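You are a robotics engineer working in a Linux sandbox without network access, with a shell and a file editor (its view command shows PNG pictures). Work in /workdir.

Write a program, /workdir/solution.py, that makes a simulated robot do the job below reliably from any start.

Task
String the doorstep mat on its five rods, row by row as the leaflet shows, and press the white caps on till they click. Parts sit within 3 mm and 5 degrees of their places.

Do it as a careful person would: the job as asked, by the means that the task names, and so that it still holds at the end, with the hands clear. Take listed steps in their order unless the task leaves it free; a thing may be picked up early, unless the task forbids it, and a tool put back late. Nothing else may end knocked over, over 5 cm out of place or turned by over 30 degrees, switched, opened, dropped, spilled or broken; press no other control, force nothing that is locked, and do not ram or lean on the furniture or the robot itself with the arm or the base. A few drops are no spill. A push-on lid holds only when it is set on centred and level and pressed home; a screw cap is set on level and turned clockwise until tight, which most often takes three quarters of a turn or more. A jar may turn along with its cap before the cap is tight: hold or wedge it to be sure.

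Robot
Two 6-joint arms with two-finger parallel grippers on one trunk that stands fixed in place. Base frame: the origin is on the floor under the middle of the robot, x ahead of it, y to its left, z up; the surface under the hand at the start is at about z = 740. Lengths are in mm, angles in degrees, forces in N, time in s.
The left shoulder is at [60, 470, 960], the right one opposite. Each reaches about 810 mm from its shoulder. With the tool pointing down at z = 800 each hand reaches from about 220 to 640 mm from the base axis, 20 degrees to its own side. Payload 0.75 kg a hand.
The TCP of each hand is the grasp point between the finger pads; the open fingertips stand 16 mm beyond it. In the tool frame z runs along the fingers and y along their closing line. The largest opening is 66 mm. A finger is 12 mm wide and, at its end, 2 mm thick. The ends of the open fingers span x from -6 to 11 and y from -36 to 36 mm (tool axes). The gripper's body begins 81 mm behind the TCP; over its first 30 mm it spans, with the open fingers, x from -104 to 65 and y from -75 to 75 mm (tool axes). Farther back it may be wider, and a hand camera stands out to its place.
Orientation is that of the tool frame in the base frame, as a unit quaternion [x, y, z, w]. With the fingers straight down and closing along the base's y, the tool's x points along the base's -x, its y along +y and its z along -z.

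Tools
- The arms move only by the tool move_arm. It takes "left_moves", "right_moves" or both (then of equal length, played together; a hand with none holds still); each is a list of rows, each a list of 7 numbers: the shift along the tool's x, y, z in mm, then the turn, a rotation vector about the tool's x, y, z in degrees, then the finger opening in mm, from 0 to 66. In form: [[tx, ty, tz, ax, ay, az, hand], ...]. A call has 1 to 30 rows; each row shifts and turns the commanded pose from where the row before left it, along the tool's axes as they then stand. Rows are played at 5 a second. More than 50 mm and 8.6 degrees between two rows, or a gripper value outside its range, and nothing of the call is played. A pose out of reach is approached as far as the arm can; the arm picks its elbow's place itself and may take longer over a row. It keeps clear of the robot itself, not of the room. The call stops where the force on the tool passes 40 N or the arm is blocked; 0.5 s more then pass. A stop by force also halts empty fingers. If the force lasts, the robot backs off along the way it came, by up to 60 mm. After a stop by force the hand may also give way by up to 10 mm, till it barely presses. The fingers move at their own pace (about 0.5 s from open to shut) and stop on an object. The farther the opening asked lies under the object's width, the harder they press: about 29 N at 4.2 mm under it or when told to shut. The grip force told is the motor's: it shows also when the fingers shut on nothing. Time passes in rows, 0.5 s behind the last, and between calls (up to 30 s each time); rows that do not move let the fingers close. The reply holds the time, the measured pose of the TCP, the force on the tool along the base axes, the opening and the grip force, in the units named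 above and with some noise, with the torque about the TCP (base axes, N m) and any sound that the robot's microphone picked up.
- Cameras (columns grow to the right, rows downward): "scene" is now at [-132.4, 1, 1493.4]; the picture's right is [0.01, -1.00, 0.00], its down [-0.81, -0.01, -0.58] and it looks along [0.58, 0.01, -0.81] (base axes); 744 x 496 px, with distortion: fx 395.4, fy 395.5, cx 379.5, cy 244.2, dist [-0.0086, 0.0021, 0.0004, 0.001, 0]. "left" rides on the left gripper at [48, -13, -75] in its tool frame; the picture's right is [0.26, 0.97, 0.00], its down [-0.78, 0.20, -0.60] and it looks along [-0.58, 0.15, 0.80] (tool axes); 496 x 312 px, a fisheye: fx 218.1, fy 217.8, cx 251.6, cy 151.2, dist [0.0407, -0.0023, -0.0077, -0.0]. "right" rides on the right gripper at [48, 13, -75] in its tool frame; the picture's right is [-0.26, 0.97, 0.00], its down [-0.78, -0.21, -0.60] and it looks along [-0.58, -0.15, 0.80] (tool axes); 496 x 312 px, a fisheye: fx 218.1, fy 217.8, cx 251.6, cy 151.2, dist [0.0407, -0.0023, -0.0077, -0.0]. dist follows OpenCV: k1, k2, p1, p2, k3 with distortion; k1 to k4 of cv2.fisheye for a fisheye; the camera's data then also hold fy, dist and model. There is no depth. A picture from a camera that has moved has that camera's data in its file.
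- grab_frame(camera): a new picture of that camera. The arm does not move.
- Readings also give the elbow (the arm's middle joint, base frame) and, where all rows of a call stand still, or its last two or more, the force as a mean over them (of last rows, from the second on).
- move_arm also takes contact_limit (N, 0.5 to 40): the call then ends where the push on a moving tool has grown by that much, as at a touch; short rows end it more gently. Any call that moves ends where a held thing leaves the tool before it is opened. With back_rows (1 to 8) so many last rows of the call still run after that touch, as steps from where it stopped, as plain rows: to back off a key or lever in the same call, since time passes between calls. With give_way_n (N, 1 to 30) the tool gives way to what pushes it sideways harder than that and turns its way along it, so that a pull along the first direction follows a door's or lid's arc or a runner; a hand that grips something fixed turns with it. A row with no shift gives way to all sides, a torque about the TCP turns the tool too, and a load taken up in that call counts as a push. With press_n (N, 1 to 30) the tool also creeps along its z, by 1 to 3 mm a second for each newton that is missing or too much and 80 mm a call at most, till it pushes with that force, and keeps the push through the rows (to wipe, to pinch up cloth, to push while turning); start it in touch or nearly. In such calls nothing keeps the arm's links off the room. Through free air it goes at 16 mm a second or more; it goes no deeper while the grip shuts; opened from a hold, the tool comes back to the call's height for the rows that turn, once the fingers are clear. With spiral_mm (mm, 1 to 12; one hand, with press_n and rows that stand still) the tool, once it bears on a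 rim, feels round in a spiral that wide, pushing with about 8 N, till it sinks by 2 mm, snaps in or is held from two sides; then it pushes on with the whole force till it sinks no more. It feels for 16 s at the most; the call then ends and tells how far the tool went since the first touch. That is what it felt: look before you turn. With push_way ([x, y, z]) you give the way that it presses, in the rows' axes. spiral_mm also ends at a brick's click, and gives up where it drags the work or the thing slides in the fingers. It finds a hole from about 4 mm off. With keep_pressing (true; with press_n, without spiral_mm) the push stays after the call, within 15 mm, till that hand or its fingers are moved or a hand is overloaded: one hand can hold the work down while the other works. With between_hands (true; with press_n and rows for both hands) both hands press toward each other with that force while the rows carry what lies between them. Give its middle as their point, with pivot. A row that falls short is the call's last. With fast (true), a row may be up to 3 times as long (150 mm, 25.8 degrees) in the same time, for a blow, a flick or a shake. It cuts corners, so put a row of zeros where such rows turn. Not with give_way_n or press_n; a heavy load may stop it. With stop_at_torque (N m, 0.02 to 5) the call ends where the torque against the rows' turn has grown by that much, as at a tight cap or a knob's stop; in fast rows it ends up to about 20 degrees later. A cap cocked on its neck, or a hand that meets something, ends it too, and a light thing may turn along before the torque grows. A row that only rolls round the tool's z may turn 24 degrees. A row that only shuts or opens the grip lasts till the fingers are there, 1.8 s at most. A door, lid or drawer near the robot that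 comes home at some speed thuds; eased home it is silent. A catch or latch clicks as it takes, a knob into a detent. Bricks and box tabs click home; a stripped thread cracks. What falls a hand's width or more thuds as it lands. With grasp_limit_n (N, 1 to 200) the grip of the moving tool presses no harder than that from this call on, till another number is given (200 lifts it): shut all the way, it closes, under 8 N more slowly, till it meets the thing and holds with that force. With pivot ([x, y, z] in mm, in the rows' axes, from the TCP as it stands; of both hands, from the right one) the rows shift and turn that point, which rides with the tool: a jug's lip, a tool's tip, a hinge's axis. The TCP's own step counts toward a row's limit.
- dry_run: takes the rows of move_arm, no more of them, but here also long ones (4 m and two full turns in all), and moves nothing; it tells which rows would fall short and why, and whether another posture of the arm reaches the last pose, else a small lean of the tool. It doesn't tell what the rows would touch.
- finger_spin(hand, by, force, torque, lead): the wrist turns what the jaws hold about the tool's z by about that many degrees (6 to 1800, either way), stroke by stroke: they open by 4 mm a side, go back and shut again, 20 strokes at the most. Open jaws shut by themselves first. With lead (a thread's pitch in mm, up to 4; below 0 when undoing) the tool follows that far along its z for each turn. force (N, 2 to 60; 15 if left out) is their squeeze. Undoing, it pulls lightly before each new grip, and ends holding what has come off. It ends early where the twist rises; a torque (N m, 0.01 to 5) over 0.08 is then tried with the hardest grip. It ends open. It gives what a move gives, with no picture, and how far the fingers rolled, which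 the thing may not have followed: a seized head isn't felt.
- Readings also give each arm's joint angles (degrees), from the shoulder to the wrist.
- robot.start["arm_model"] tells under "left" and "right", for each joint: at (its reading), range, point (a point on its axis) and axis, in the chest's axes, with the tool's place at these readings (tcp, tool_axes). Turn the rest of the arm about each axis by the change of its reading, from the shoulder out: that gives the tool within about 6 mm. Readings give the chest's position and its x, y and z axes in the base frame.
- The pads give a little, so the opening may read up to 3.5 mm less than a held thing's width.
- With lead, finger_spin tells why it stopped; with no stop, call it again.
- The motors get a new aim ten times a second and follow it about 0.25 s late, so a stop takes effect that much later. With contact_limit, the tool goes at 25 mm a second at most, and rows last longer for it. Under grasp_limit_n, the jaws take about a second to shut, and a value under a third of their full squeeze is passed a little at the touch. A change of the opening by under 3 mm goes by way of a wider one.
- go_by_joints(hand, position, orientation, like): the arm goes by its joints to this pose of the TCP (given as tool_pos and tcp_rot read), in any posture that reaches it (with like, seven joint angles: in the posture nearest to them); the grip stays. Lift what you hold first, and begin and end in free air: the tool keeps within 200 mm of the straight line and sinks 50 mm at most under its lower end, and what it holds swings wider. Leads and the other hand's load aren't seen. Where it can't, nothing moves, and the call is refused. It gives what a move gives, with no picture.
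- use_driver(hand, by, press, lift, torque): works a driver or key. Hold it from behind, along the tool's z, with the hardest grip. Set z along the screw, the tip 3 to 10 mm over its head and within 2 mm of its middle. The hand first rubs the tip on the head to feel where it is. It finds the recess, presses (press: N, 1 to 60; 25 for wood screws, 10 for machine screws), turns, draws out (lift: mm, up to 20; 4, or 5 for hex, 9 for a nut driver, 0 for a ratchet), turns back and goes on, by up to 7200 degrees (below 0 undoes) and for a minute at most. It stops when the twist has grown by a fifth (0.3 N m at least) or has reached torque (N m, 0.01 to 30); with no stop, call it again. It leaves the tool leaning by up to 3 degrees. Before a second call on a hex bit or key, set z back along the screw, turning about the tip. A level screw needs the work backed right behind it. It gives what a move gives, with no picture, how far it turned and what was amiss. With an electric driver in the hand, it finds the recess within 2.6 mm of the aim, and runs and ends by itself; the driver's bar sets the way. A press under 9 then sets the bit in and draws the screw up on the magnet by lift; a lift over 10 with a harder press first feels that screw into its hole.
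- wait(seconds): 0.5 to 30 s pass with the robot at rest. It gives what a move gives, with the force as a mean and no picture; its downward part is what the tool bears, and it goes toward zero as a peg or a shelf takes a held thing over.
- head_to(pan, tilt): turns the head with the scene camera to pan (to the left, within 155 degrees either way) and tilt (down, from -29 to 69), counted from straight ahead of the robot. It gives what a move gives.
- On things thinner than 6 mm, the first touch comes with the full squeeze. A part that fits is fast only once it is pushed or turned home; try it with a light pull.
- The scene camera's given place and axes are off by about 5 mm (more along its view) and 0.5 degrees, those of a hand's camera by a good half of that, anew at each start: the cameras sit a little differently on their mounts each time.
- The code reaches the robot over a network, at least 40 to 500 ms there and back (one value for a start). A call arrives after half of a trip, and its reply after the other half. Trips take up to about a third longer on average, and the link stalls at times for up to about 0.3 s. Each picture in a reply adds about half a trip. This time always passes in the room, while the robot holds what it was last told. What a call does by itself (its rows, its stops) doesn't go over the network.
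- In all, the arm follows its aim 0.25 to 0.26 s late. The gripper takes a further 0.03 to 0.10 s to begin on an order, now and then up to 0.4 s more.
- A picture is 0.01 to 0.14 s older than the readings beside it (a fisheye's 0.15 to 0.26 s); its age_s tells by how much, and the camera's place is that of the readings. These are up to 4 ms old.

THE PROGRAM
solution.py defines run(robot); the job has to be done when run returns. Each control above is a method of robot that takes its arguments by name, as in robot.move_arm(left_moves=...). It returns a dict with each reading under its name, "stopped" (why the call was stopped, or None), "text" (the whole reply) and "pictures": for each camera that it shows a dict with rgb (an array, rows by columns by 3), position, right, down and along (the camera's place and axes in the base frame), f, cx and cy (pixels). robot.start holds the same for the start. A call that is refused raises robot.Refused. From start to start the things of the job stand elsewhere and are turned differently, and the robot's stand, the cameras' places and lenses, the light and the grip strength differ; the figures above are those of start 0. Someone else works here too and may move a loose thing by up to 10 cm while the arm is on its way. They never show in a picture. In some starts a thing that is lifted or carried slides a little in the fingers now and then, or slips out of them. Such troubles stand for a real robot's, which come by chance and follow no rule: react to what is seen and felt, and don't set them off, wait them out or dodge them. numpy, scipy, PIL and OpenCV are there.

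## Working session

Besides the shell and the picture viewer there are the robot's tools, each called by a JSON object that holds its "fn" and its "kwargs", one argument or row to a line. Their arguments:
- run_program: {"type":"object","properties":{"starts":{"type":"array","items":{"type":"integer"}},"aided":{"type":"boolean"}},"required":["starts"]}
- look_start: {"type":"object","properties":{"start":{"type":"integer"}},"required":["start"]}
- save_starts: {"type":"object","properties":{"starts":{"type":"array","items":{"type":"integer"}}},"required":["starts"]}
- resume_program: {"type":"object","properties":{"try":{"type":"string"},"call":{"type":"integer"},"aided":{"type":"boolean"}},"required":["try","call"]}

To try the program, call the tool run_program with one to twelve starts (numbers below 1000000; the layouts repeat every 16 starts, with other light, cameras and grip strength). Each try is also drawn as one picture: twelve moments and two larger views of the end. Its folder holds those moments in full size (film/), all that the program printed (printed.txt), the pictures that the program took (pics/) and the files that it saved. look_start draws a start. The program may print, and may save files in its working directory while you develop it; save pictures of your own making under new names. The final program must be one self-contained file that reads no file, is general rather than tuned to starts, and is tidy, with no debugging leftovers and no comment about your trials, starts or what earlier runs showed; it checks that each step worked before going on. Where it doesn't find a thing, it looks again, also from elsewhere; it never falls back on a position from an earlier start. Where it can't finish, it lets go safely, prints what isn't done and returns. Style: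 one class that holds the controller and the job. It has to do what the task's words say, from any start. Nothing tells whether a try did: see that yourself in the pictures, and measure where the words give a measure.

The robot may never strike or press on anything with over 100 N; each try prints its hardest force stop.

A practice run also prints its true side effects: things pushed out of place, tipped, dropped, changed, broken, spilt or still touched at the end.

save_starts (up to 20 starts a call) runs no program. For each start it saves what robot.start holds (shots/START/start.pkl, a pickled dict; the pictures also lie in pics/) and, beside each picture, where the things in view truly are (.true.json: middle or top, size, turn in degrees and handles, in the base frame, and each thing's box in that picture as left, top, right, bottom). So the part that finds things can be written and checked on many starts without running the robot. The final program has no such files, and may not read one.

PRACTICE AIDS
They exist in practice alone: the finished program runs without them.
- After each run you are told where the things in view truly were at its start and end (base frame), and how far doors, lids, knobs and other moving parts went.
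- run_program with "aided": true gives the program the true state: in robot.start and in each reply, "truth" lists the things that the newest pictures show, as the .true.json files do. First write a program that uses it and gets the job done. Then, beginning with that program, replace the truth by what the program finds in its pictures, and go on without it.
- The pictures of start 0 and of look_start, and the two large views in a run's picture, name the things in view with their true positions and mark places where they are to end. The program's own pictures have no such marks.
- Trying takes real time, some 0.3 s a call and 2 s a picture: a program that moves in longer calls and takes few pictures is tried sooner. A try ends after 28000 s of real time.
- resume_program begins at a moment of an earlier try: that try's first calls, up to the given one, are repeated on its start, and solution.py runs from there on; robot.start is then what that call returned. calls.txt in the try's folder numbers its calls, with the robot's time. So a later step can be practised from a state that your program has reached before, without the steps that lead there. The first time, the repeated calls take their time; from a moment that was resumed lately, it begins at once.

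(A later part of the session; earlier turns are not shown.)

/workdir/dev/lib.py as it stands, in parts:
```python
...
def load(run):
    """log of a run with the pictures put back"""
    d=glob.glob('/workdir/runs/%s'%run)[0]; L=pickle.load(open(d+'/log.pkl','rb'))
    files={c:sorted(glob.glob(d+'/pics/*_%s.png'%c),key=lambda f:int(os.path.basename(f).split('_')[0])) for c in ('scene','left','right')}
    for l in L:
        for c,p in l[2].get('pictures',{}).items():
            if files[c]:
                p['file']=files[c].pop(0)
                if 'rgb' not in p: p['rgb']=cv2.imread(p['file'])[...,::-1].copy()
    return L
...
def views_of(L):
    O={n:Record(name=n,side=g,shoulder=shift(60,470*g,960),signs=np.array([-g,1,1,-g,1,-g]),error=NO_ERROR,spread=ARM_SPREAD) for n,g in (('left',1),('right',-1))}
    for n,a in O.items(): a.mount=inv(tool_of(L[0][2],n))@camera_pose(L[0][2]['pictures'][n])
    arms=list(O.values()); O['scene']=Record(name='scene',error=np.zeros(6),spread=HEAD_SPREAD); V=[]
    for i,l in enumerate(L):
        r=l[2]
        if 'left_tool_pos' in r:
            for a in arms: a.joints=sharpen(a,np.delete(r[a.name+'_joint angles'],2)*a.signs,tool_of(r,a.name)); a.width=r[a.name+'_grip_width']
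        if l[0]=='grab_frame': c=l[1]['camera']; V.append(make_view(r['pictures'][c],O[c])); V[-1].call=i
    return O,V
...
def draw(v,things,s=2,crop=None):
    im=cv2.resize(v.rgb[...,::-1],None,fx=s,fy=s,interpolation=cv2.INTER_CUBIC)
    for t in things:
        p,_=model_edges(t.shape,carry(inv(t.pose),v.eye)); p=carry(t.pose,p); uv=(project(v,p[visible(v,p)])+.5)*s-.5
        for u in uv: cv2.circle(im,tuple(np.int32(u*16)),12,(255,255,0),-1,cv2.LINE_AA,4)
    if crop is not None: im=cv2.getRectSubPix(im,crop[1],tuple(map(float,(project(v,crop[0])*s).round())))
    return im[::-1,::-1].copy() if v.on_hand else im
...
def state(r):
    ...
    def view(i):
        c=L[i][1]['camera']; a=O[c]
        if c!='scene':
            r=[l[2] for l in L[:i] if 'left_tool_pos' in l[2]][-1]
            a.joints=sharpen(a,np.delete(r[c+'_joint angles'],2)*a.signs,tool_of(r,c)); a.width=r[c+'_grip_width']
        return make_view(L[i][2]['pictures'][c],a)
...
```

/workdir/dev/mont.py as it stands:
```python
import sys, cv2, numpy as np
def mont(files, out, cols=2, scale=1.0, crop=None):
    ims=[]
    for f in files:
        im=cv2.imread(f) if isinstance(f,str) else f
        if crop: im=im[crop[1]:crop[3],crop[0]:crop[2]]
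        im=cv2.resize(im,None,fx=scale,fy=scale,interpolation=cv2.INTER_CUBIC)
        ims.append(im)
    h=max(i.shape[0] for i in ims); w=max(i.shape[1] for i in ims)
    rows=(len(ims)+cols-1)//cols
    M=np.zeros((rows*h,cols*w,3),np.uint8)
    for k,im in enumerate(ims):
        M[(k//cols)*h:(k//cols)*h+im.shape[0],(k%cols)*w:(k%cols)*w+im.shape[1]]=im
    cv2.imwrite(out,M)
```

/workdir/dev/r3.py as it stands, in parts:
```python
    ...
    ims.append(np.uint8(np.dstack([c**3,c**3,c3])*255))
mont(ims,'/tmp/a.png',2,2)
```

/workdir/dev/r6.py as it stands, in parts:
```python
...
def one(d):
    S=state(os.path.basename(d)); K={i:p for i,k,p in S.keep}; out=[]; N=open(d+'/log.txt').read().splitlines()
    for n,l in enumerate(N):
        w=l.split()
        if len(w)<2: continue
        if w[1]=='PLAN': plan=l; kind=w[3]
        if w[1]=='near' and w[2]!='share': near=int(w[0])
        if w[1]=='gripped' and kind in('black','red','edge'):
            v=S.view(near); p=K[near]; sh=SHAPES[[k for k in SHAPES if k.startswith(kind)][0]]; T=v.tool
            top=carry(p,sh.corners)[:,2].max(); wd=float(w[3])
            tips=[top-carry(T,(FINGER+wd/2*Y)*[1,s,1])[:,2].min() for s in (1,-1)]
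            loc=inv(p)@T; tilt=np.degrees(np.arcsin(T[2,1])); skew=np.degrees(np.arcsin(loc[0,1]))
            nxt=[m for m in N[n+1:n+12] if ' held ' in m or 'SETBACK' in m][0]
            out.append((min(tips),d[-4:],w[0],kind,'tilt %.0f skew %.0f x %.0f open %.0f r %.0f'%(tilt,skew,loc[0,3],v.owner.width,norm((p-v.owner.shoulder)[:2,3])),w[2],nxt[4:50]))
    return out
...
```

{"fn": "run_program", "kwargs": {
  "starts": [85,64,66,87,70,78],
  "aided": true
}}

```text
start 85: the program ran to its end; ended at 2920 s after 1540 calls; force stops 0; side effects: none; picture: runs/026_start85/film.png
truly, at the start (base frame, mm): black mat link middle [416.0, 268.0, 764.0], turned 38.0 degrees; black mat link middle [608.0, 82.0, 764.0], turned 90.0 degrees; round spacer middle [467.0, 112.0, 764.0], turned -27.0 degrees; red mat link middle [455.0, -162.0, 764.0], turned -83.0 degrees; red mat link middle [481.0, -427.0, 764.0], turned 140.0 degrees; round spacer middle [567.0, 284.0, 764.0], turned -131.0 degrees; black mat link middle [547.0, 195.0, 764.0], turned 12.0 degrees; black mat link middle [657.0, 277.0, 764.0], turned -30.0 degrees; round spacer middle [365.0, 439.0, 764.0], turned 121.0 degrees; red mat link middle [330.0, -41.0, 764.0], turned -85.0 degrees; red mat link middle [689.0, -315.0, 764.0], turned 123.0 degrees; round spacer middle [648.0, 359.0, 764.0], turned -123.0 degrees; long edge strip middle [396.0, -17.0, 760.0], turned -90.0 degrees; rod cap middle [361.0, -316.0, 758.0], turned -70.0 degrees; rod cap middle [407.0, -447.0, 758.0], turned -75.0 degrees; rod cap middle [412.0, -541.0, 749.0], turned -32.0 degrees
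truly, at the end (base frame, mm): black mat link middle [556.0, -56.0, 854.0], turned -90.0 degrees; black mat link middle [556.0, -56.0, 794.0], turned -90.0 degrees; round spacer middle [557.0, -176.0, 794.0], turned -4.0 degrees; red mat link middle [557.0, -136.0, 884.0], turned 90.0 degrees; red mat link middle [557.0, 23.0, 884.0], turned -90.0 degrees; round spacer middle [556.0, 144.0, 824.0], turned -138.0 degrees; black mat link middle [556.0, 103.0, 794.0], turned -90.0 degrees; black mat link middle [556.0, 104.0, 854.0], turned -90.0 degrees; round spacer middle [557.0, 144.0, 884.0], turned -110.0 degrees; red mat link middle [556.0, -137.0, 824.0], turned -90.0 degrees; red mat link middle [557.0, 24.0, 824.0], turned 90.0 degrees; round spacer middle [557.0, -177.0, 854.0], turned -88.0 degrees; long edge strip middle [556.0, -17.0, 910.0], turned -90.0 degrees; rod cap middle [361.0, -316.0, 758.0], turned -70.0 degrees; rod cap middle [407.0, -447.0, 758.0], turned -75.0 degrees; rod cap middle [412.0, -541.0, 749.0], turned -32.0 degrees
Not done: cap of row 6, cap of row 6, cap of row 6, cap of row 6, cap of row 6 (the edge strip does not go on).
filled 13 setbacks 13 cpu 416

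start 64: the program ran to its end; ended at 2062 s after 929 calls; force stops 0; side effects: none; picture: runs/026_start64/film.png
truly, at the start (base frame, mm): black mat link middle [392.0, 174.0, 764.0], turned -12.0 degrees; black mat link middle [345.0, 262.0, 764.0], turned -40.0 degrees; round spacer middle [358.0, 472.0, 755.0], turned -46.0 degrees; red mat link middle [313.0, -248.0, 764.0], turned -118.0 degrees; red mat link middle [665.0, -311.0, 764.0], turned -67.0 degrees; round spacer middle [556.0, 247.0, 764.0], turned -109.0 degrees; black mat link middle [569.0, 305.0, 764.0], turned 13.0 degrees; black mat link middle [687.0, 262.0, 764.0], turned -53.0 degrees; round spacer middle [562.0, 466.0, 755.0], turned 136.0 degrees; red mat link middle [357.0, -45.0, 764.0], turned 119.0 degrees; red mat link middle [543.0, -387.0, 764.0], turned 42.0 degrees; round spacer middle [598.0, 413.0, 764.0], turned -80.0 degrees; long edge strip middle [481.0, 13.0, 760.0], turned 88.0 degrees; rod cap middle [336.0, -469.0, 758.0], turned -17.0 degrees; rod cap middle [441.0, -391.0, 758.0], turned 74.0 degrees; rod cap middle [443.0, -508.0, 749.0], turned 115.0 degrees
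truly, at the end (base frame, mm): black mat link middle [557.0, 103.0, 794.0], turned -89.0 degrees; black mat link middle [425.0, 96.0, 764.0], turned 111.0 degrees; round spacer middle [358.0, 472.0, 755.0], turned -46.0 degrees; red mat link middle [313.0, -248.0, 764.0], turned -119.0 degrees; red mat link middle [508.0, 29.0, 786.0], turned 63.0 degrees; round spacer middle [557.0, -177.0, 794.0], turned -149.0 degrees; black mat link middle [556.0, -57.0, 794.0], turned 90.0 degrees; black mat link middle [557.0, 103.0, 854.0], turned 90.0 degrees; round spacer middle [562.0, 466.0, 755.0], turned 136.0 degrees; red mat link middle [557.0, -138.0, 824.0], turned 90.0 degrees; red mat link middle [557.0, 23.0, 824.0], turned 90.0 degrees; round spacer middle [557.0, 142.0, 824.0], turned -108.0 degrees; long edge strip middle [497.0, 17.0, 760.0], turned 91.0 degrees; rod cap middle [336.0, -469.0, 758.0], turned -17.0 degrees; rod cap middle [441.0, -391.0, 758.0], turned 74.0 degrees; rod cap middle [443.0, -508.0, 749.0], turned 115.0 degrees
Not done: black link of row 3, spacer of row 3, spacer of row 4, red link of row 4, red link of row 4, edge strip of row 5, cap of row 6, cap of row 6, cap of row 6, cap of row 6, cap of row 6 (no black link is in sight and in reach).
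filled 7 setbacks 14 cpu 348

start 66: the program ran to its end; ended at 3414 s after 1450 calls; force stops 0; side effects: none; picture: runs/026_start66/film.png
truly, at the start (base frame, mm): black mat link middle [427.0, 289.0, 764.0], turned -95.0 degrees; black mat link middle [678.0, 363.0, 764.0], turned 77.0 degrees; round spacer middle [480.0, 484.0, 755.0], turned -62.0 degrees; red mat link middle [398.0, -292.0, 764.0], turned -117.0 degrees; red mat link middle [648.0, -282.0, 764.0], turned 180.0 degrees; round spacer middle [562.0, 329.0, 764.0], turned -127.0 degrees; black mat link middle [494.0, 431.0, 764.0], turned -7.0 degrees; black mat link middle [563.0, 233.0, 764.0], turned -105.0 degrees; round spacer middle [326.0, 158.0, 764.0], turned -92.0 degrees; red mat link middle [300.0, -436.0, 764.0], turned -77.0 degrees; red mat link middle [305.0, -161.0, 764.0], turned 90.0 degrees; round spacer middle [364.0, 357.0, 764.0], turned 87.0 degrees; long edge strip middle [396.0, -17.0, 760.0], turned -90.0 degrees; rod cap middle [311.0, -293.0, 758.0], turned -148.0 degrees; rod cap middle [392.0, -436.0, 758.0], turned -80.0 degrees; rod cap middle [475.0, -453.0, 758.0], turned -89.0 degrees
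truly, at the end (base frame, mm): black mat link middle [557.0, -57.0, 794.0], turned 90.0 degrees; black mat link middle [557.0, 102.0, 854.0], turned -90.0 degrees; round spacer middle [556.0, 143.0, 884.0], turned -55.0 degrees; red mat link middle [556.0, 23.0, 824.0], turned -90.0 degrees; red mat link middle [306.0, -178.0, 791.0], turned -107.0 degrees; round spacer middle [556.0, -178.0, 794.0], turned -137.0 degrees; black mat link middle [556.0, -57.0, 854.0], turned 90.0 degrees; black mat link middle [557.0, 102.0, 794.0], turned -90.0 degrees; round spacer middle [556.0, 142.0, 824.0], turned -100.0 degrees; red mat link middle [556.0, -138.0, 824.0], turned -90.0 degrees; red mat link middle [305.0, -155.0, 764.0], turned 90.0 degrees; round spacer middle [557.0, -177.0, 854.0], turned 42.0 degrees; long edge strip middle [396.0, -17.0, 760.0], turned -90.0 degrees; rod cap middle [311.0, -293.0, 758.0], turned -148.0 degrees; rod cap middle [392.0, -436.0, 758.0], turned -80.0 degrees; rod cap middle [475.0, -453.0, 758.0], turned -88.0 degrees
Not done: red link of row 4, red link of row 4, edge strip of row 5, cap of row 6, cap of row 6, cap of row 6, cap of row 6, cap of row 6 (the red link is not where it was seen).
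filled 10 setbacks 19 cpu 634

start 87: the program ran to its end; ended at 1828 s after 903 calls; force stops 0; side effects: none; picture: runs/026_start87/film.png
truly, at the start (base frame, mm): black mat link middle [476.0, 338.0, 764.0], turned 37.0 degrees; black mat link middle [617.0, 119.0, 764.0], turned -80.0 degrees; round spacer middle [333.0, 371.0, 764.0], turned 21.0 degrees; red mat link middle [622.0, -412.0, 752.0], turned -9.0 degrees; red mat link middle [494.0, -399.0, 762.0], turned -110.0 degrees; round spacer middle [391.0, 356.0, 764.0], turned 102.0 degrees; black mat link middle [636.0, 343.0, 764.0], turned -159.0 degrees; black mat link middle [387.0, 572.0, 761.0], turned 149.0 degrees; round spacer middle [400.0, 465.0, 764.0], turned -116.0 degrees; red mat link middle [506.0, -202.0, 764.0], turned -90.0 degrees; red mat link middle [318.0, -222.0, 764.0], turned 78.0 degrees; round spacer middle [487.0, 489.0, 764.0], turned 165.0 degrees; long edge strip middle [396.0, 83.0, 760.0], turned -90.0 degrees; rod cap middle [380.0, -281.0, 758.0], turned 9.0 degrees; rod cap middle [416.0, -235.0, 758.0], turned 170.0 degrees; rod cap middle [490.0, -293.0, 758.0], turned -179.0 degrees
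truly, at the end (base frame, mm): black mat link middle [557.0, 204.0, 854.0], turned -90.0 degrees; black mat link middle [556.0, 43.0, 794.0], turned -90.0 degrees; round spacer middle [556.0, -77.0, 854.0], turned 88.0 degrees; red mat link middle [556.0, -38.0, 884.0], turned 90.0 degrees; red mat link middle [556.0, 122.0, 884.0], turned 90.0 degrees; round spacer middle [556.0, -77.0, 794.0], turned 152.0 degrees; black mat link middle [557.0, 203.0, 794.0], turned 90.0 degrees; black mat link middle [556.0, 44.0, 854.0], turned -90.0 degrees; round spacer middle [557.0, 243.0, 884.0], turned -113.0 degrees; red mat link middle [557.0, 123.0, 824.0], turned -90.0 degrees; red mat link middle [557.0, -37.0, 824.0], turned -90.0 degrees; round spacer middle [557.0, 242.0, 824.0], turned 165.0 degrees; long edge strip middle [556.0, 82.0, 910.0], turned -90.0 degrees; rod cap middle [380.0, -281.0, 758.0], turned 9.0 degrees; rod cap middle [416.0, -235.0, 758.0], turned 170.0 degrees; rod cap middle [490.0, -293.0, 758.0], turned -179.0 degrees
Not done: cap of row 6, cap of row 6, cap of row 6, cap of row 6, cap of row 6 (injected drop).
filled 13 setbacks 10 cpu 262

start 70: the program ran to its end; ended at 2626 s after 1250 calls; force stops 0; side effects: none; picture: runs/026_start70/film.png
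truly, at the start (base frame, mm): black mat link middle [322.0, 435.0, 764.0], turned -122.0 degrees; black mat link middle [432.0, 623.0, 764.0], turned -7.0 degrees; round spacer middle [577.0, 580.0, 764.0], turned -129.0 degrees; red mat link middle [377.0, -275.0, 764.0], turned -16.0 degrees; red mat link middle [304.0, -103.0, 764.0], turned 84.0 degrees; round spacer middle [472.0, 258.0, 764.0], turned 63.0 degrees; black mat link middle [334.0, 195.0, 764.0], turned 115.0 degrees; black mat link middle [605.0, 479.0, 764.0], turned -78.0 degrees; round spacer middle [469.0, 378.0, 764.0], turned -111.0 degrees; red mat link middle [442.0, -102.0, 764.0], turned 18.0 degrees; red mat link middle [567.0, -191.0, 764.0], turned 98.0 degrees; round spacer middle [440.0, 443.0, 764.0], turned 18.0 degrees; long edge strip middle [396.0, 183.0, 760.0], turned -90.0 degrees; rod cap middle [285.0, -242.0, 750.0], turned -88.0 degrees; rod cap middle [372.0, -156.0, 758.0], turned 5.0 degrees; rod cap middle [416.0, -199.0, 758.0], turned 143.0 degrees
truly, at the end (base frame, mm): 
Not done: red link of row 4, edge strip of row 5, cap of row 6, cap of row 6, cap of row 6, cap of row 6, cap of row 6 (no red link is in sight and in reach).
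filled 11 setbacks 14 cpu 321

start 78: the program ran to its end; ended at 2501 s after 1625 calls; force stops 0; side effects: lm link30 was dropped, not set down; lm link21 was dropped, not set down; lm link20 was dropped, not set down; lm link01 was dropped, not set down; lm link10 was dropped, not set down; picture: runs/026_start78/film.png
truly, at the start (base frame, mm): black mat link middle [316.0, 282.0, 764.0], turned 105.0 degrees; black mat link middle [633.0, 230.0, 764.0], turned -166.0 degrees; round spacer middle [548.0, 419.0, 764.0], turned 56.0 degrees; red mat link middle [343.0, -289.0, 764.0], turned -89.0 degrees; red mat link middle [425.0, -331.0, 764.0], turned 88.0 degrees; round spacer middle [272.0, 110.0, 764.0], turned -76.0 degrees; black mat link middle [372.0, 434.0, 764.0], turned 120.0 degrees; black mat link middle [480.0, 289.0, 764.0], turned 11.0 degrees; round spacer middle [477.0, 445.0, 764.0], turned -161.0 degrees; red mat link middle [637.0, -361.0, 764.0], turned 149.0 degrees; red mat link middle [467.0, -275.0, 764.0], turned 87.0 degrees; round spacer middle [599.0, 352.0, 764.0], turned 145.0 degrees; long edge strip middle [329.0, -23.0, 760.0], turned 85.0 degrees; rod cap middle [302.0, -312.0, 758.0], turned 107.0 degrees; rod cap middle [387.0, -466.0, 758.0], turned -155.0 degrees; rod cap middle [457.0, -413.0, 758.0], turned -153.0 degrees
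truly, at the end (base frame, mm): black mat link middle [506.0, 104.0, 854.0], turned -90.0 degrees; black mat link middle [506.0, 104.0, 794.0], turned 90.0 degrees; round spacer middle [505.0, -175.0, 854.0], turned 69.0 degrees; red mat link middle [506.0, -135.0, 884.0], turned 90.0 degrees; red mat link middle [506.0, -137.0, 824.0], turned -90.0 degrees; round spacer middle [506.0, 144.0, 824.0], turned -9.0 degrees; black mat link middle [505.0, -57.0, 854.0], turned -90.0 degrees; black mat link middle [505.0, -56.0, 794.0], turned 90.0 degrees; round spacer middle [505.0, 144.0, 884.0], turned -157.0 degrees; red mat link middle [506.0, 24.0, 884.0], turned 90.0 degrees; red mat link middle [506.0, 24.0, 824.0], turned -90.0 degrees; round spacer middle [506.0, -176.0, 794.0], turned 162.0 degrees; long edge strip middle [505.0, -17.0, 910.0], turned 90.0 degrees; rod cap middle [302.0, -312.0, 758.0], turned 107.0 degrees; rod cap middle [387.0, -466.0, 758.0], turned -155.0 degrees; rod cap middle [457.0, -413.0, 758.0], turned -153.0 degrees
Not done: cap of row 6, cap of row 6, cap of row 6, cap of row 6, cap of row 6 (the edge strip does not go on).
filled 13 setbacks 13 cpu 459
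```

```bash
cd /workdir/runs; for s in 85 64 66 87 70 78; do echo == $s; grep "INJECT\|SETBACK\|STOP\|Trace\|Error" 026_start$s/log.txt | grep -v "injected drop" | cut -c1-110; done; cd ../dev; cat > drops.py <<'EOF'
from lib import *
ims=[]
for d in sorted(glob.glob('/workdir/runs/'+sys.argv[1])):
    S=state(os.path.basename(d)); N=open(d+'/log.txt').read().splitlines()
    for n,l in enumerate(N):
        if 'INJECT' in l:
            c=int(l.split()[0]); at=np.array(l.split('[')[1].split(']')[0].split(),float); at[2]=770
            i=[i for i,x in enumerate(S.L) if i>c and x[0]=='grab_frame' and x[1]['camera']=='scene'][0]
            im=draw(S.view(i),[],2,(at,(200,150))); im=np.clip(im*(110/im.mean()),0,255).astype(np.uint8)
            ims.append(cv2.putText(im,'%s:%d'%(d.split('start')[1],i),(3,13),0,.45,(0,255,255)))
mont(ims,'/tmp/a.png',cols=8)
EOF
python drops.py '026*'
```

```text
== 85
101 INJECT drop black link 0 [524.6 216.9 815.0] 67.36
167 INJECT drop black link 1 [476.8 60.5 808.9] 335.32
312 INJECT drop red link 0 [316.7 14.3 815.0] 107.00
448 SETBACK the red link is not where it was seen
469 INJECT drop red link 1 [496.2 51.3 808.9] 155.54
470 STOP ['stopped in row 13 (right hand): the held thing left the tool; the commanded pose is now the measure
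470 SETBACK the red link slipped out of the fingers
582 INJECT drop black link 1 [475.5 168.5 808.9] 273.88
583 STOP ['stopped in row 7 (left hand): the held thing left the tool; the commanded pose is now the measured 
583 SETBACK the black link slipped out of the fingers
638 INJECT drop black link 2 [513.5 124.0 909.2] 34.85
867 SETBACK the red link is not where it was seen
957 INJECT drop red link 2 [493.2 -82.1 916.7] 235.44
1078 SETBACK no red link is in sight and in reach
1144 INJECT drop edge strip 1 [492.4 -206.5 808.9] 171.32
1304 SETBACK the edge strip does not go on
1470 SETBACK the edge strip does not go on
== 64
96 INJECT drop black link 1 [494.7 -69.4 808.7] 251.67
218 INJECT drop black link 2 [468.8 164.4 911.3] 332.52
437 INJECT drop red link 1 [490.9 9.9 808.7] 133.75
592 INJECT drop red link 2 [497.2 -73.9 957.3] 245.59
669 SETBACK the red link is not where it was seen
728 INJECT drop black link 2 [501.9 70.8 898.4] 20.16
806 SETBACK the black link is not where it was seen
922 SETBACK the black link cannot be gripped as it lies
924 SETBACK no black link is in sight and in reach
925 SETBACK no black link is in sight and in reach
926 SETBACK no black link is in sight and in reach
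927 SETBACK no black link is in sight and in reach
928 SETBACK no black link is in sight and in reach
929 SETBACK no black link is in sight and in reach
== 66
95 INJECT drop black link 2 [473.2 10.5 960.2] 337.86
155 INJECT drop black link 1 [480.2 95.0 809.1] 302.07
289 SETBACK the spacer is not where it was seen
408 INJECT drop red link 0 [304.9 -176.9 815.0] 267.17
431 SETBACK the red link is not where it was seen
556 SETBACK the red link is not where it was seen
566 SETBACK the red link is not where it was seen
627 SETBACK the red link is not where it was seen
689 SETBACK the red link is not where it was seen
761 INJECT drop red link 1 [480.5 -16.5 809.1] 120.37
829 INJECT drop black link 0 [374.1 7.8 815.0] 146.61
893 INJECT drop black link 2 [518.3 171.6 908.0] 104.55
1039 SETBACK the red link is not where it was seen
1061 SETBACK the red link is not where it was seen
1125 SETBACK the red link is not where it was seen
1251 SETBACK the red link is not where it was seen
1318 SETBACK the red link is not where it was seen
1380 SETBACK the red link is not where it was seen
1449 SETBACK the red link is not where it was seen
== 87
100 INJECT drop black link 0 [579.0 318.4 815.0] 206.12
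162 SETBACK the black link is not where it was seen
180 INJECT drop black link 0 [387.6 -1.4 815.0] 97.86
331 INJECT drop red link 1 [473.8 -89.6 808.9] 140.50
414 INJECT drop red link 2 [496.3 -93.7 898.8] 163.01
479 INJECT drop black link 1 [475.2 240.5 808.8] 231.93
543 INJECT drop black link 1 [501.1 20.5 808.9] 202.74
709 INJECT drop red link 1 [472.5 -76.2 808.9] 289.31
741 SETBACK the red link sits badly in the fingers
843 INJECT drop edge strip 2 [508.0 219.4 909.1] 256.22
== 70
97 INJECT drop black link 2 [491.6 269.0 957.4] 14.94
204 INJECT drop black link 1 [499.5 169.0 808.8] 85.73
350 INJECT drop red link 2 [471.4 2.4 907.0] 350.54
411 INJECT drop red link 0 [319.0 -104.3 815.0] 52.07
481 SETBACK the red link has moved
570 INJECT drop black link 0 [419.8 97.5 815.0] 302.22
631 INJECT drop black link 2 [497.2 331.2 932.6] 4.74
883 SETBACK no red link is in sight and in reach
944 SETBACK no red link is in sight and in reach
1005 SETBACK no red link is in sight and in reach
1066 SETBACK no red link is in sight and in reach
1129 SETBACK no red link is in sight and in reach
1190 SETBACK no red link is in sight and in reach
1249 SETBACK no red link is in sight and in reach
== 78
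95 INJECT drop black link 2 [457.8 157.2 947.4] 292.41
165 INJECT drop black link 2 [418.0 -163.2 899.2] 26.29
333 INJECT drop red link 1 [443.9 -167.1 809.1] 219.89
395 INJECT drop red link 1 [432.9 -152.8 809.1] 57.21
460 INJECT drop black link 1 [431.0 67.6 809.1] 285.53
531 INJECT drop black link 2 [416.5 141.1 937.9] 19.96
702 INJECT drop red link 2 [469.2 -120.6 963.1] 250.03
767 INJECT drop red link 2 [419.3 17.1 898.5] 332.48
825 INJECT drop edge strip 1 [428.9 -155.9 809.1] 215.54
1003 SETBACK the edge strip does not go on
1184 SETBACK the edge strip does not go on
1380 SETBACK the edge strip does not go on
1569 SETBACK the edge strip does not go on
```

View /tmp/a.png

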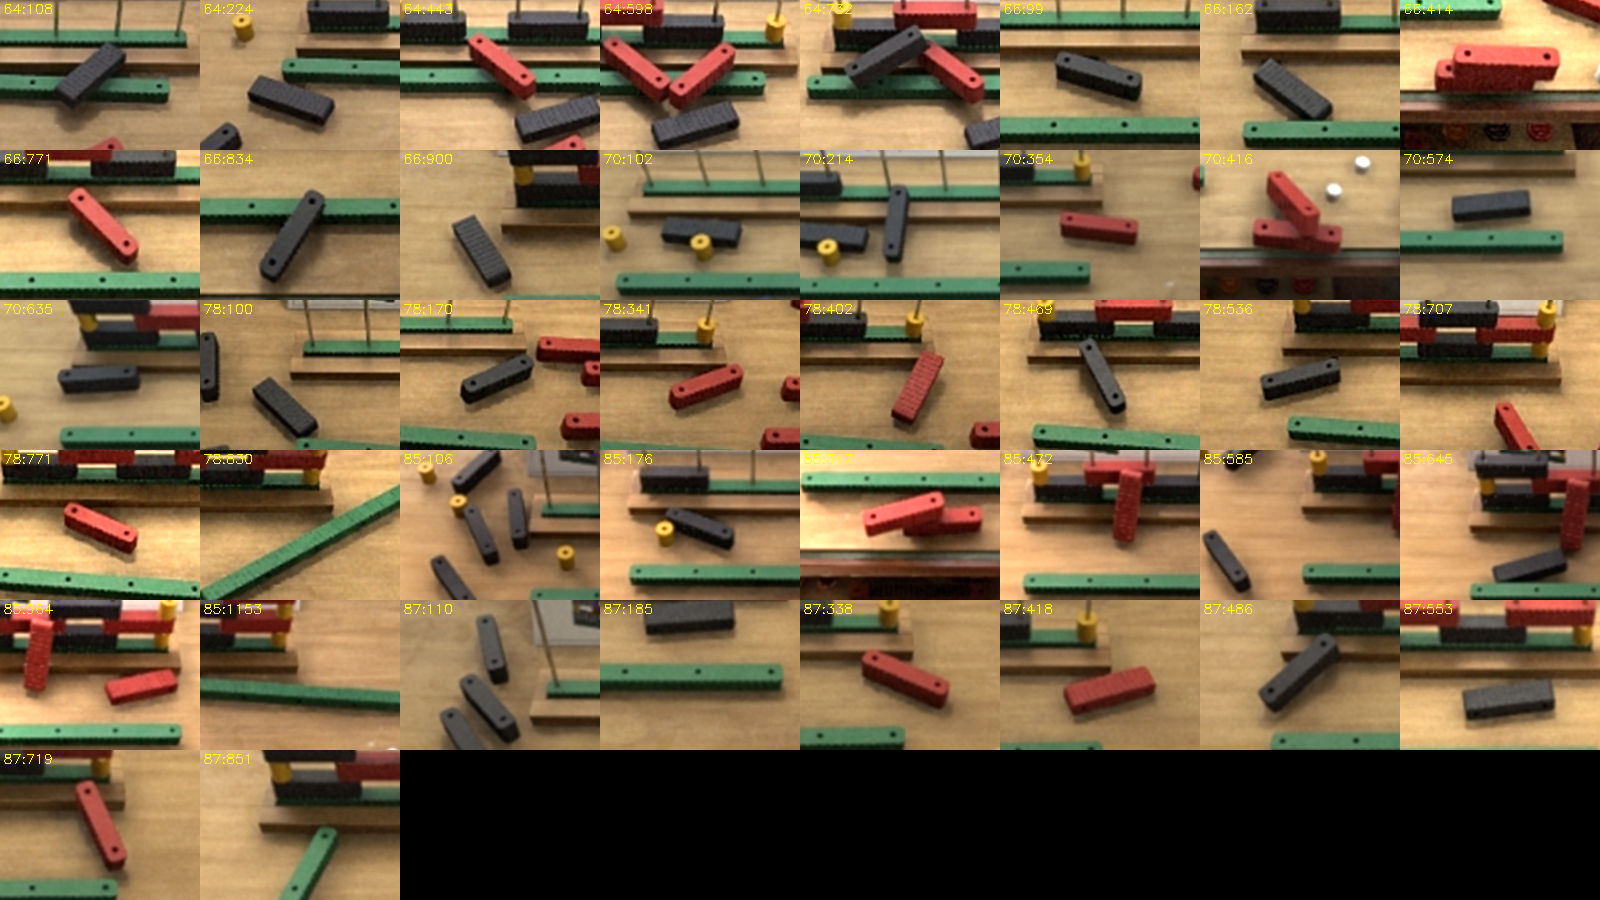

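```bash
cd /workdir/runs; awk '$1>=830 && $1<=915' 026_start78/log.txt | grep -v "travel\|near\|changes\|depth " | cut -c1-150 | head -70; echo; awk '$1>=1000' 026_start78/log.txt | grep "PLAN\|SETB" | cut -c1-150;  awk '$1>=1100' 026_start85/log.txt | grep "PLAN\|SETB" | cut -c1-150; echo; awk '$1>=411 && $1<=560' 026_start70/log.txt | grep -v "travel\|glide\|search\|changes\|depth .*False\|sits" | cut -c1-150; echo;  awk '$1>=805' 026_start64/log.txt | grep -v "travel\|glide\|search\|changes\|depth .*False\|sits" | cut -c1-150
```

```text
830   sits edge strip scene [0.2 0.0 1.1] 0.43 0.03
830   found edge strip [405.0 -168.8 760.6] 0.43 scene
832   inspect edge strip [404.5 -168.2 761.1] [-0.50 0.60 0.44] up 0.00 [0.68] 1.00 True
834   inspect edge strip [403.9 -167.9 760.6] [-1.1 0.9 0.0] up 1.00 [0.60 0.70] 1.00 True
836     glide [-0.3 1.4 -10.8] miss [-0.6 -1.2 0.8 -0.2 0.1 -0.4] F [-3.9 -6.9 2.6] w 59.00 q3 78.51
839     glide [1.1 1.1 -16.2] miss [-0.44 0.79 0.04 0.07 0.23 0.28] F [-6.1 -8.0 4.3] w 59.00 q3 78.03
840     glide [0.4 -0.8 -14.0] miss [0.05 0.22 -0.00 -0.12 -0.06 0.10] F [-4.4 -6.6 3.0] w 59.00 q3 77.60
844   gripped 21.80 23.20
845     glide [0.0 0.0 24.3] miss [-0.6 -0.6 -3.7 0.1 0.1 0.1] F [5.7 8.1 -7.3] w 21.80 q3 78.19
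848   held [-0.06 0.27 0.02 0.16 0.29 0.17] [0.73 0.30] at [404.9 -167.2 781.6]
851     glide [1.8 1.3 -7.8] miss [1.0 1.8 3.1 0.1 -0.2 0.2] F [3.9 2.6 0.8] w 21.80 q3 47.87
852     glide [-1.0 -1.8 -3.1] miss [0.1 -0.3 -6.8 -0.0 0.3 -0.2] F [15.6 10.9 -1.6] w 21.80 q3 50.25
855   held [-1.4 0.6 -0.1 0.1 -0.1 0.2] [0.67 0.53] at [504.8 -15.7 952.7]
855   probe (0, 0) 1.93 35.00
856     glide [0.6 -0.3 -1.6] miss [-0.5 0.3 1.9 0.1 0.3 -0.4] F [-0.5 1.4 -6.2] w 21.80 q3 50.38
857     glide [0.5 -0.3 -4.0] miss [-0.0 -0.0 4.1 0.1 -0.7 0.4] F [3.2 2.8 1.3] w 21.80 q3 50.41
858     glide [0.0 0.0 -4.0] miss [0.62 0.04 -0.92 -0.02 -0.01 -0.02] F [0.8 1.8 0.8] w 21.80 q3 50.40
859     glide [-0.6 -0.0 -4.0] miss [0.8 -0.1 2.5 0.0 -0.1 -0.1] F [3.3 2.1 2.2] w 21.80 q3 50.71
860     glide [-0.8 0.1 -4.0] miss [1.2 1.3 3.3 0.9 -0.1 -0.3] F [10.3 3.4 12.3] w 21.80 q3 51.39
863   held [0.5 0.7 -1.6 0.3 1.8 0.1] [0.65 0.48] at [506.2 -16.3 946.8]
864     glide [-1.2 -1.3 19.0] miss [-0.7 -2.5 -9.6 -1.0 0.7 -0.1] F [-13.3 -8.4 -5.0] w 21.80 q3 48.81
867   held [-0.02 -0.18 0.79 0.33 -0.27 -0.01] [0.66 0.52] at [504.4 -19.9 955.9]
867   probe (0, 0) 1.14 35.00
868     glide [1.3 3.0 -5.1] miss [-0.8 2.0 4.7 0.1 -0.5 0.5] F [2.3 1.4 1.7] w 21.80 q3 49.89
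869     glide [0.8 -2.0 -4.7] miss [-0.9 0.3 -2.4 0.0 0.2 -0.1] F [4.4 5.4 2.2] w 21.80 q3 51.27
870     glide [0.9 -0.3 -4.0] miss [-0.4 0.4 3.5 0.2 0.1 -0.2] F [1.9 2.3 2.1] w 21.80 q3 51.42
871     glide [0.4 -0.4 -4.0] miss [0.4 0.1 2.3 0.5 -0.3 0.1] F [4.0 3.1 5.6] w 21.80 q3 51.94
872     glide [-0.4 -0.1 -4.0] miss [0.4 0.1 4.0 0.6 -0.3 0.1] F [-6.0 -4.2 3.4] w 21.80 q3 51.87
873     glide [-0.4 -0.1 -4.0] miss [0.1 0.2 4.0 0.3 0.0 0.1] F [-7.4 -6.3 2.7] w 21.80 q3 51.39
874     glide [-0.1 -0.2 -4.0] miss [2.4 0.6 4.0 0.3 -0.7 -0.2] F [0.1 -0.2 11.9] w 21.80 q3 51.42
877   held [-0.9 0.3 0.6 -0.0 1.3 -0.0] [0.61 0.51] at [507.2 -14.6 946.5]
878     glide [-1.8 -0.7 18.8] miss [-1.3 -3.1 -16.7 -1.8 1.0 -0.4] F [-13.2 -9.3 -3.1] w 21.80 q3 49.84
879     glide [0.0 0.0 31.0] miss [-0.4 0.7 -5.2 -0.3 0.4 0.4] F [-12.2 -8.3 -5.7] w 21.80 q3 44.30
881     glide [0.0 -1.2 -19.1] miss [-0.0 -0.6 -1.7 -0.2 -0.1 -0.1] F [-6.4 -2.6 -0.9] w 21.80 q3 51.78
884   held [-0.0 -0.2 0.3 0.3 -1.3 0.1] [0.60 0.51] at [505.6 -16.9 954.5]
884   probe (2, 0.5) 1.21 35.00
885     glide [0.4 -1.2 -3.5] miss [-0.2 -1.2 0.1 -0.1 0.1 -0.3] F [-13.5 -9.2 -3.9] w 21.80 q3 51.55
886     glide [0.2 1.2 -4.0] miss [1.2 0.0 2.0 -0.1 -0.1 -0.1] F [-13.6 -8.8 -3.0] w 21.80 q3 50.77
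887     glide [-1.2 -0.0 -4.0] miss [0.5 1.0 1.1 0.4 -0.3 0.2] F [5.7 2.1 4.5] w 22.00 q3 51.63
888     glide [-0.5 -1.0 -4.0] miss [0.6 1.1 3.9 0.9 -0.1 0.0] F [11.4 5.7 10.9] w 21.80 q3 52.08
891   held [1.8 0.1 -2.2 -0.2 2.1 0.1] [0.64 0.47] at [506.8 -19.7 946.5]
892     glide [-0.7 -1.1 18.9] miss [-0.8 -2.3 -9.6 -1.2 0.8 -0.2] F [-12.2 -8.8 -5.4] w 21.80 q3 49.42
895   held [-0.2 -0.4 1.0 0.2 -0.9 -0.2] [0.63 0.51] at [505.4 -22.5 955.5]
895   probe (-2, -0.5) 1.29 29.66
896     glide [-0.8 7.7 -4.5] miss [0.3 0.5 5.6 -0.0 -0.4 0.3] F [3.5 1.2 1.1] w 21.80 q3 50.20
897     glide [-0.3 -0.5 -5.6] miss [0.4 -0.5 -3.6 -0.2 -0.2 -0.1] F [5.9 3.2 3.2] w 21.80 q3 51.94
898     glide [-0.4 0.5 -4.0] miss [-0.4 1.0 5.0 0.4 -0.0 -0.1] F [2.7 0.4 1.7] w 21.80 q3 52.01
899     glide [0.4 -1.0 -4.0] miss [-0.7 0.9 1.6 0.3 -0.1 0.1] F [2.6 2.5 3.2] w 21.80 q3 52.27
900     glide [0.7 -0.9 -4.0] miss [-0.4 0.9 3.6 0.4 -0.1 0.0] F [-8.6 -5.9 2.6] w 21.80 q3 52.32
901     glide [0.4 -0.9 -4.0] miss [-0.2 0.9 4.0 0.4 -0.1 -0.0] F [4.1 3.4 9.0] w 21.80 q3 52.39
904   held [-0.0 -0.3 0.3 0.1 1.7 -0.1] [0.61 0.48] at [505.1 -13.1 945.6]
905     glide [0.1 -0.9 19.3] miss [-0.5 -2.6 -15.1 -1.4 0.9 0.1] F [-13.5 -9.3 -4.9] w 21.80 q3 49.86
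906     glide [0.0 0.0 29.4] miss [-0.1 -0.2 -6.1 -0.3 0.4 -0.1] F [-1.8 -0.8 -7.2] w 21.80 q3 45.51
908     glide [-0.2 -0.6 -22.0] miss [-0.7 0.4 1.1 0.3 -0.2 0.0] F [3.3 1.6 1.8] w 21.80 q3 53.00
911   held [-0.3 -0.3 0.3 -0.6 -1.2 -0.3] [0.58 0.54] at [504.9 -15.5 957.1]
911   probe (0, 2) 1.28 35.00
912     glide [2.2 -0.2 -6.4] miss [1.0 -2.0 -2.8 -0.4 0.3 -0.1] F [-9.6 -7.7 -2.6] w 21.80 q3 52.31
913     glide [-1.0 2.0 2.8] miss [0.77 0.54 -0.34 0.05 0.31 -0.19] F [-8.7 -7.9 -2.9] w 21.80 q3 51.83
914     glide [-0.8 -0.5 -4.0] miss [0.6 1.2 2.4 0.1 -0.4 0.3] F [0.0 0.5 1.1] w 21.80 q3 52.21
915     glide [-0.6 -1.2 -4.0] miss [-0.11 0.67 0.28 0.40 0.01 0.14] F [9.2 5.1 6.5] w 22.00 q3 53.14

1003 SETBACK the edge strip does not go on
1020 PLAN 5 edge strip [357.1 -12.9 760.1] right 2.32 rods [0.0 0.0 12.2] lean 42 43 depth 35 t 1684
1184 SETBACK the edge strip does not go on
1201 PLAN 5 edge strip [355.3 -17.2 759.9] right 2.33 rods [0.0 0.0 12.2] lean 43 43 depth 35 t 1923
1380 SETBACK the edge strip does not go on
1399 PLAN 5 edge strip [357.1 -23.2 760.1] right 2.33 rods [0.0 0.0 12.2] lean 43 43 depth 35 t 2210
1569 SETBACK the edge strip does not go on
1586 PLAN 5 edge strip [356.2 -6.1 760.6] left 14.55 rods [-40.0 -11.1 0.0] lean 0 90 depth 35 t 2436
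1128 PLAN 5 edge strip [390.6 -16.9 760.3] right 4.04 rods [-10.0 0.0 11.5] lean 49 49 depth 35 t 2462
1151 SETBACK injected drop
1157 PLAN 5 edge strip [458.4 -228.0 760.3] right 4.04 rods [-10.0 0.0 11.5] lean 50 49 depth 35 t 2512
1304 SETBACK the edge strip does not go on
1323 PLAN 5 edge strip [404.0 22.9 760.2] right 4.03 rods [-10.0 0.0 11.5] lean 49 49 depth 35 t 2683
1470 SETBACK the edge strip does not go on
1487 PLAN 5 edge strip [405.0 -28.3 761.2] right 13.02 rods [-40.0 -11.1 0.0] lean 0 89 depth 35 t 2848

411   held [-1.5 0.1 -0.6 -0.2 0.1 -0.4] [0.76] at [569.7 -185.5 787.2]
411 INJECT drop red link 0 [319.0 -104.3 815.0] 52.07
414 SETBACK injected drop
474   inspect red link [306.9 -100.2 763.9] [-3.7 -6.8 -0.1] up 1.00 [0.58] 0.99 True
477   inspect red link [307.2 -99.1 764.1] [-3.3 -5.6 0.1] up 1.00 [0.57 0.70] 1.00 True
477 PLAN 2 red link [307.2 -99.1 764.1] left 3.89 rods [-10.0 0.0 10.2] lean 43 42 depth 87 t 858
481   near [1.1 0.1 -0.2 -0.0 0.0 -0.1] [0.17]
481   near share 0.69
481 SETBACK the red link has moved
483   found red link [325.9 -106.4 763.9] 0.64 scene
485   inspect red link [325.2 -106.0 765.4] [-0.7 0.4 1.5] up 1.00 [0.75] 1.00 True
487   inspect red link [324.9 -105.8 765.8] [-1.0 0.6 2.0] up 1.00 [0.73 0.78] 1.00 True
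487 PLAN 2 red link [324.9 -105.8 765.8] right 8.79 rest [0.0 0.0 8.5] lean 0 0 depth 0 t 894
491   near [0.02 0.59 -0.14 0.09 0.16 0.13] [0.77]
491   near share 0.99
497   near [0.01 0.61 0.11 0.22 0.34 0.10] [0.78 0.78]
497   near share 0.99
499   gripped 23.20 23.20
502   held [-0.06 0.17 -0.11 -0.05 -0.02 0.11] [0.77] at [325.3 -105.7 792.1]
510   found red link [411.6 -93.1 764.0] 0.63 scene
513   inspect red link [411.8 -93.1 764.6] [0.14 0.02 0.61] up 1.00 [0.75] 1.00 True
513 PLAN 2 red link [411.8 -93.1 764.6] left 3.91 rods [-10.0 0.0 10.2] lean 43 42 depth 87 t 945
519   near [-0.20 0.43 -0.50 -0.21 0.16 -0.01] [0.85]
519   near share 1.00
524   near [-0.17 0.33 -0.49 -0.29 0.20 0.01] [0.86 0.76]
524   near share 1.00
526   gripped 23.20 23.20
529   held [-0.50 0.17 0.67 -0.12 -0.23 0.06] [0.78] at [412.1 -93.4 787.1]
534   held [1.4 -0.1 1.0 0.1 -0.2 0.2] [0.62] at [558.0 68.9 960.8]
534   probe (0, 0) 2.78 100.24
545   held [0.06 -0.03 0.11 0.02 0.11 0.08] [0.62] at [556.5 68.8 934.5]
555   inspect black link [490.8 277.4 763.5] [0.82 -0.74 -0.47] up 1.00 [0.87] 0.67 True
555 PLAN 3 black link [490.8 277.4 763.5] left 4.22 rods [0.0 0.0 16.3] lean 15 14 depth 94 t 1002

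806   inspect black link [824.5 -276.8 785.4] [-12.4 7.6 25.1] up 0.86 [0.59 0.54] 0.00 True
806 SETBACK the black link is not where it was seen
838   found black link [423.2 -64.5 760.5] 0.30 right
875   inspect black link [423.3 -65.4 760.6] [0.11 -0.86 0.19] up 0.00 [0.72] 0.75 True
877   inspect black link [423.7 -65.2 760.8] [0.50 -0.68 0.32] up 0.00 [0.72 0.82] 0.67 True
877 PLAN 3 black link [423.7 -65.2 760.8] left 4.88 rods [0.0 -13.4 0.0] lean 25 89 depth 95 t 1960
881   near [-0.41 -0.45 -0.44 0.05 0.02 -0.17] [0.75]
881   near share 0.64
887   near [-0.35 -0.29 0.07 0.20 0.08 -0.05] [0.75 0.72]
887   near share 0.64
893   gripped 29.60 30.00
896   held [-1.3 0.8 -0.9 0.0 0.1 0.1] [0.80] at [426.3 -65.3 785.5]
901   held [-0.07 0.13 0.21 0.12 -0.20 -0.00] [0.82] at [558.1 106.9 961.1]
901   probe (0, 0) 5.00 95.00
909   held [-0.00 -0.00 0.06 0.01 0.20 -0.04] [0.84] at [556.4 107.7 936.1]
918   found edge strip [497.6 20.6 760.0] 0.52 scene
920   inspect black link [840.1 -356.2 775.3] [8.7 -13.3 14.7] up 0.89 [0.61] 0.00 True
922   inspect black link [838.7 -360.5 776.0] [7.3 -17.7 15.4] up 0.89 [0.61 0.60] 0.01 True
922 SETBACK the black link cannot be gripped as it lies
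924 SETBACK no black link is in sight and in reach
925 SETBACK no black link is in sight and in reach
926 SETBACK no black link is in sight and in reach
927 SETBACK no black link is in sight and in reach
928 SETBACK no black link is in sight and in reach
929 SETBACK no black link is in sight and in reach
```

```bash
cd /workdir/dev; export OMP_NUM_THREADS=1; python - <<'EOF'
import glob,re,numpy as np
R={}
for f in sorted(glob.glob('/workdir/runs/01[89]*/log.txt')+glob.glob('/workdir/runs/02*/log.txt')):
    last=None
    for l in open(f):
        m=re.match(r'(\d+)\s+inspect (.*?) \[.*?\] \[.*?\] up \S+ \[(.*?)\] (\S+)',l)
        if m: last=(float(m[4]),m[3],f.split('/')[-2],m[1]); kind=m[2]
        if ' gripped ' in l and float(l.split()[2])>14 and last: R.setdefault(kind,[]).append(last); last=None
for k,v in R.items(): v.sort(); print(k,len(v),v[:5])
EOF
sed -n 1,50p src/2_shapes.py
python - <<'EOF'
from lib import *
ims=[]
for r,cs in (('026_start78',(832,834)),('025_start52',None),('026_start87',None),('026_start85',None)):
    S=state(r)
    for i,k,p in S.keep:
        if k=='edge strip' and (i in cs if cs else any(l.startswith('%d   inspect'%i) for l in open('/workdir/runs/%s/log.txt'%r))) and len(ims)<9:
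            ims.append(cv2.putText(draw(S.view(i),[],1),'%s %d up %.1f'%(r,i,p[2,2]),(5,20),0,.6,(0,255,255),2))
mont(ims,'/tmp/a.png',cols=3)
EOF
```

```text
# ---------------------------------------------------------------- shapes

def solid(corners):
    """A convex body: its corners and its bounding planes."""
    corners = np.array(corners, float)
    hull = ConvexHull(corners)
    return Record(corners=corners[hull.vertices], planes=np.unique(hull.equations.round(5), axis=0))


def skin(corners, spacing=7):
    """Points all over the surface of a convex body."""
    corners = np.array(corners, float)
    blends = np.array([(a, b, 60 - a - b) for a in range(61) for b in range(61 - a)]) / 60
    blends = blends[np.argsort(blends.min(1), kind='stable')]
    points = np.vstack([corners, *np.tensordot(blends, corners[ConvexHull(corners).simplices.T], 1)])
    return points[np.unique(np.rint(points / spacing), axis=0, return_index=True)[1]]


def box(xs, ys, zs):
    return list(product(xs, ys, zs))


def ring(length, width, radius, z):
    """A level rectangle with round corners."""
    quarters = []
    for quarter, (x, y) in enumerate([(1, 1), (-1, 1), (-1, -1), (1, -1)]):
        angles = np.radians(90 * quarter + np.linspace(0, 90, 7))
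        quarters.append(np.c_[x * (length / 2 - radius) + radius * np.cos(angles),
                              y * (width / 2 - radius) + radius * np.sin(angles), np.full(7, z)])
    return np.vstack(quarters)


def circle(radius, z):
    return ring(2 * radius, 2 * radius, radius, z)


def part_shape(colour, rings, holes):
    """A part given by its rings from top to bottom, with holes along its x axis."""
    shape = solid(np.vstack(rings))
    shape.colour, shape.holes, shape.ends = colour, holes, (rings[0], rings[-1])
    shape.length, shape.width, shape.height = np.ptp(shape.corners, axis=0)
    shape.round, shape.skin = shape.length < 30, skin(shape.corners)
    return shape


def bar_shape(colour, length, height, holes):
    levels = [(height / 2, 22), (height / 2 - 2, 23.2), (2 - height / 2, 23.2), (-height / 2, 22)]
    return part_shape(colour, [ring(length, width, 6, z) for z, width in levels], holes)
Traceback (most recent call last):
  File "<stdin>", line 8, in <module>
ValueError: could not convert string to float: 'the'
```

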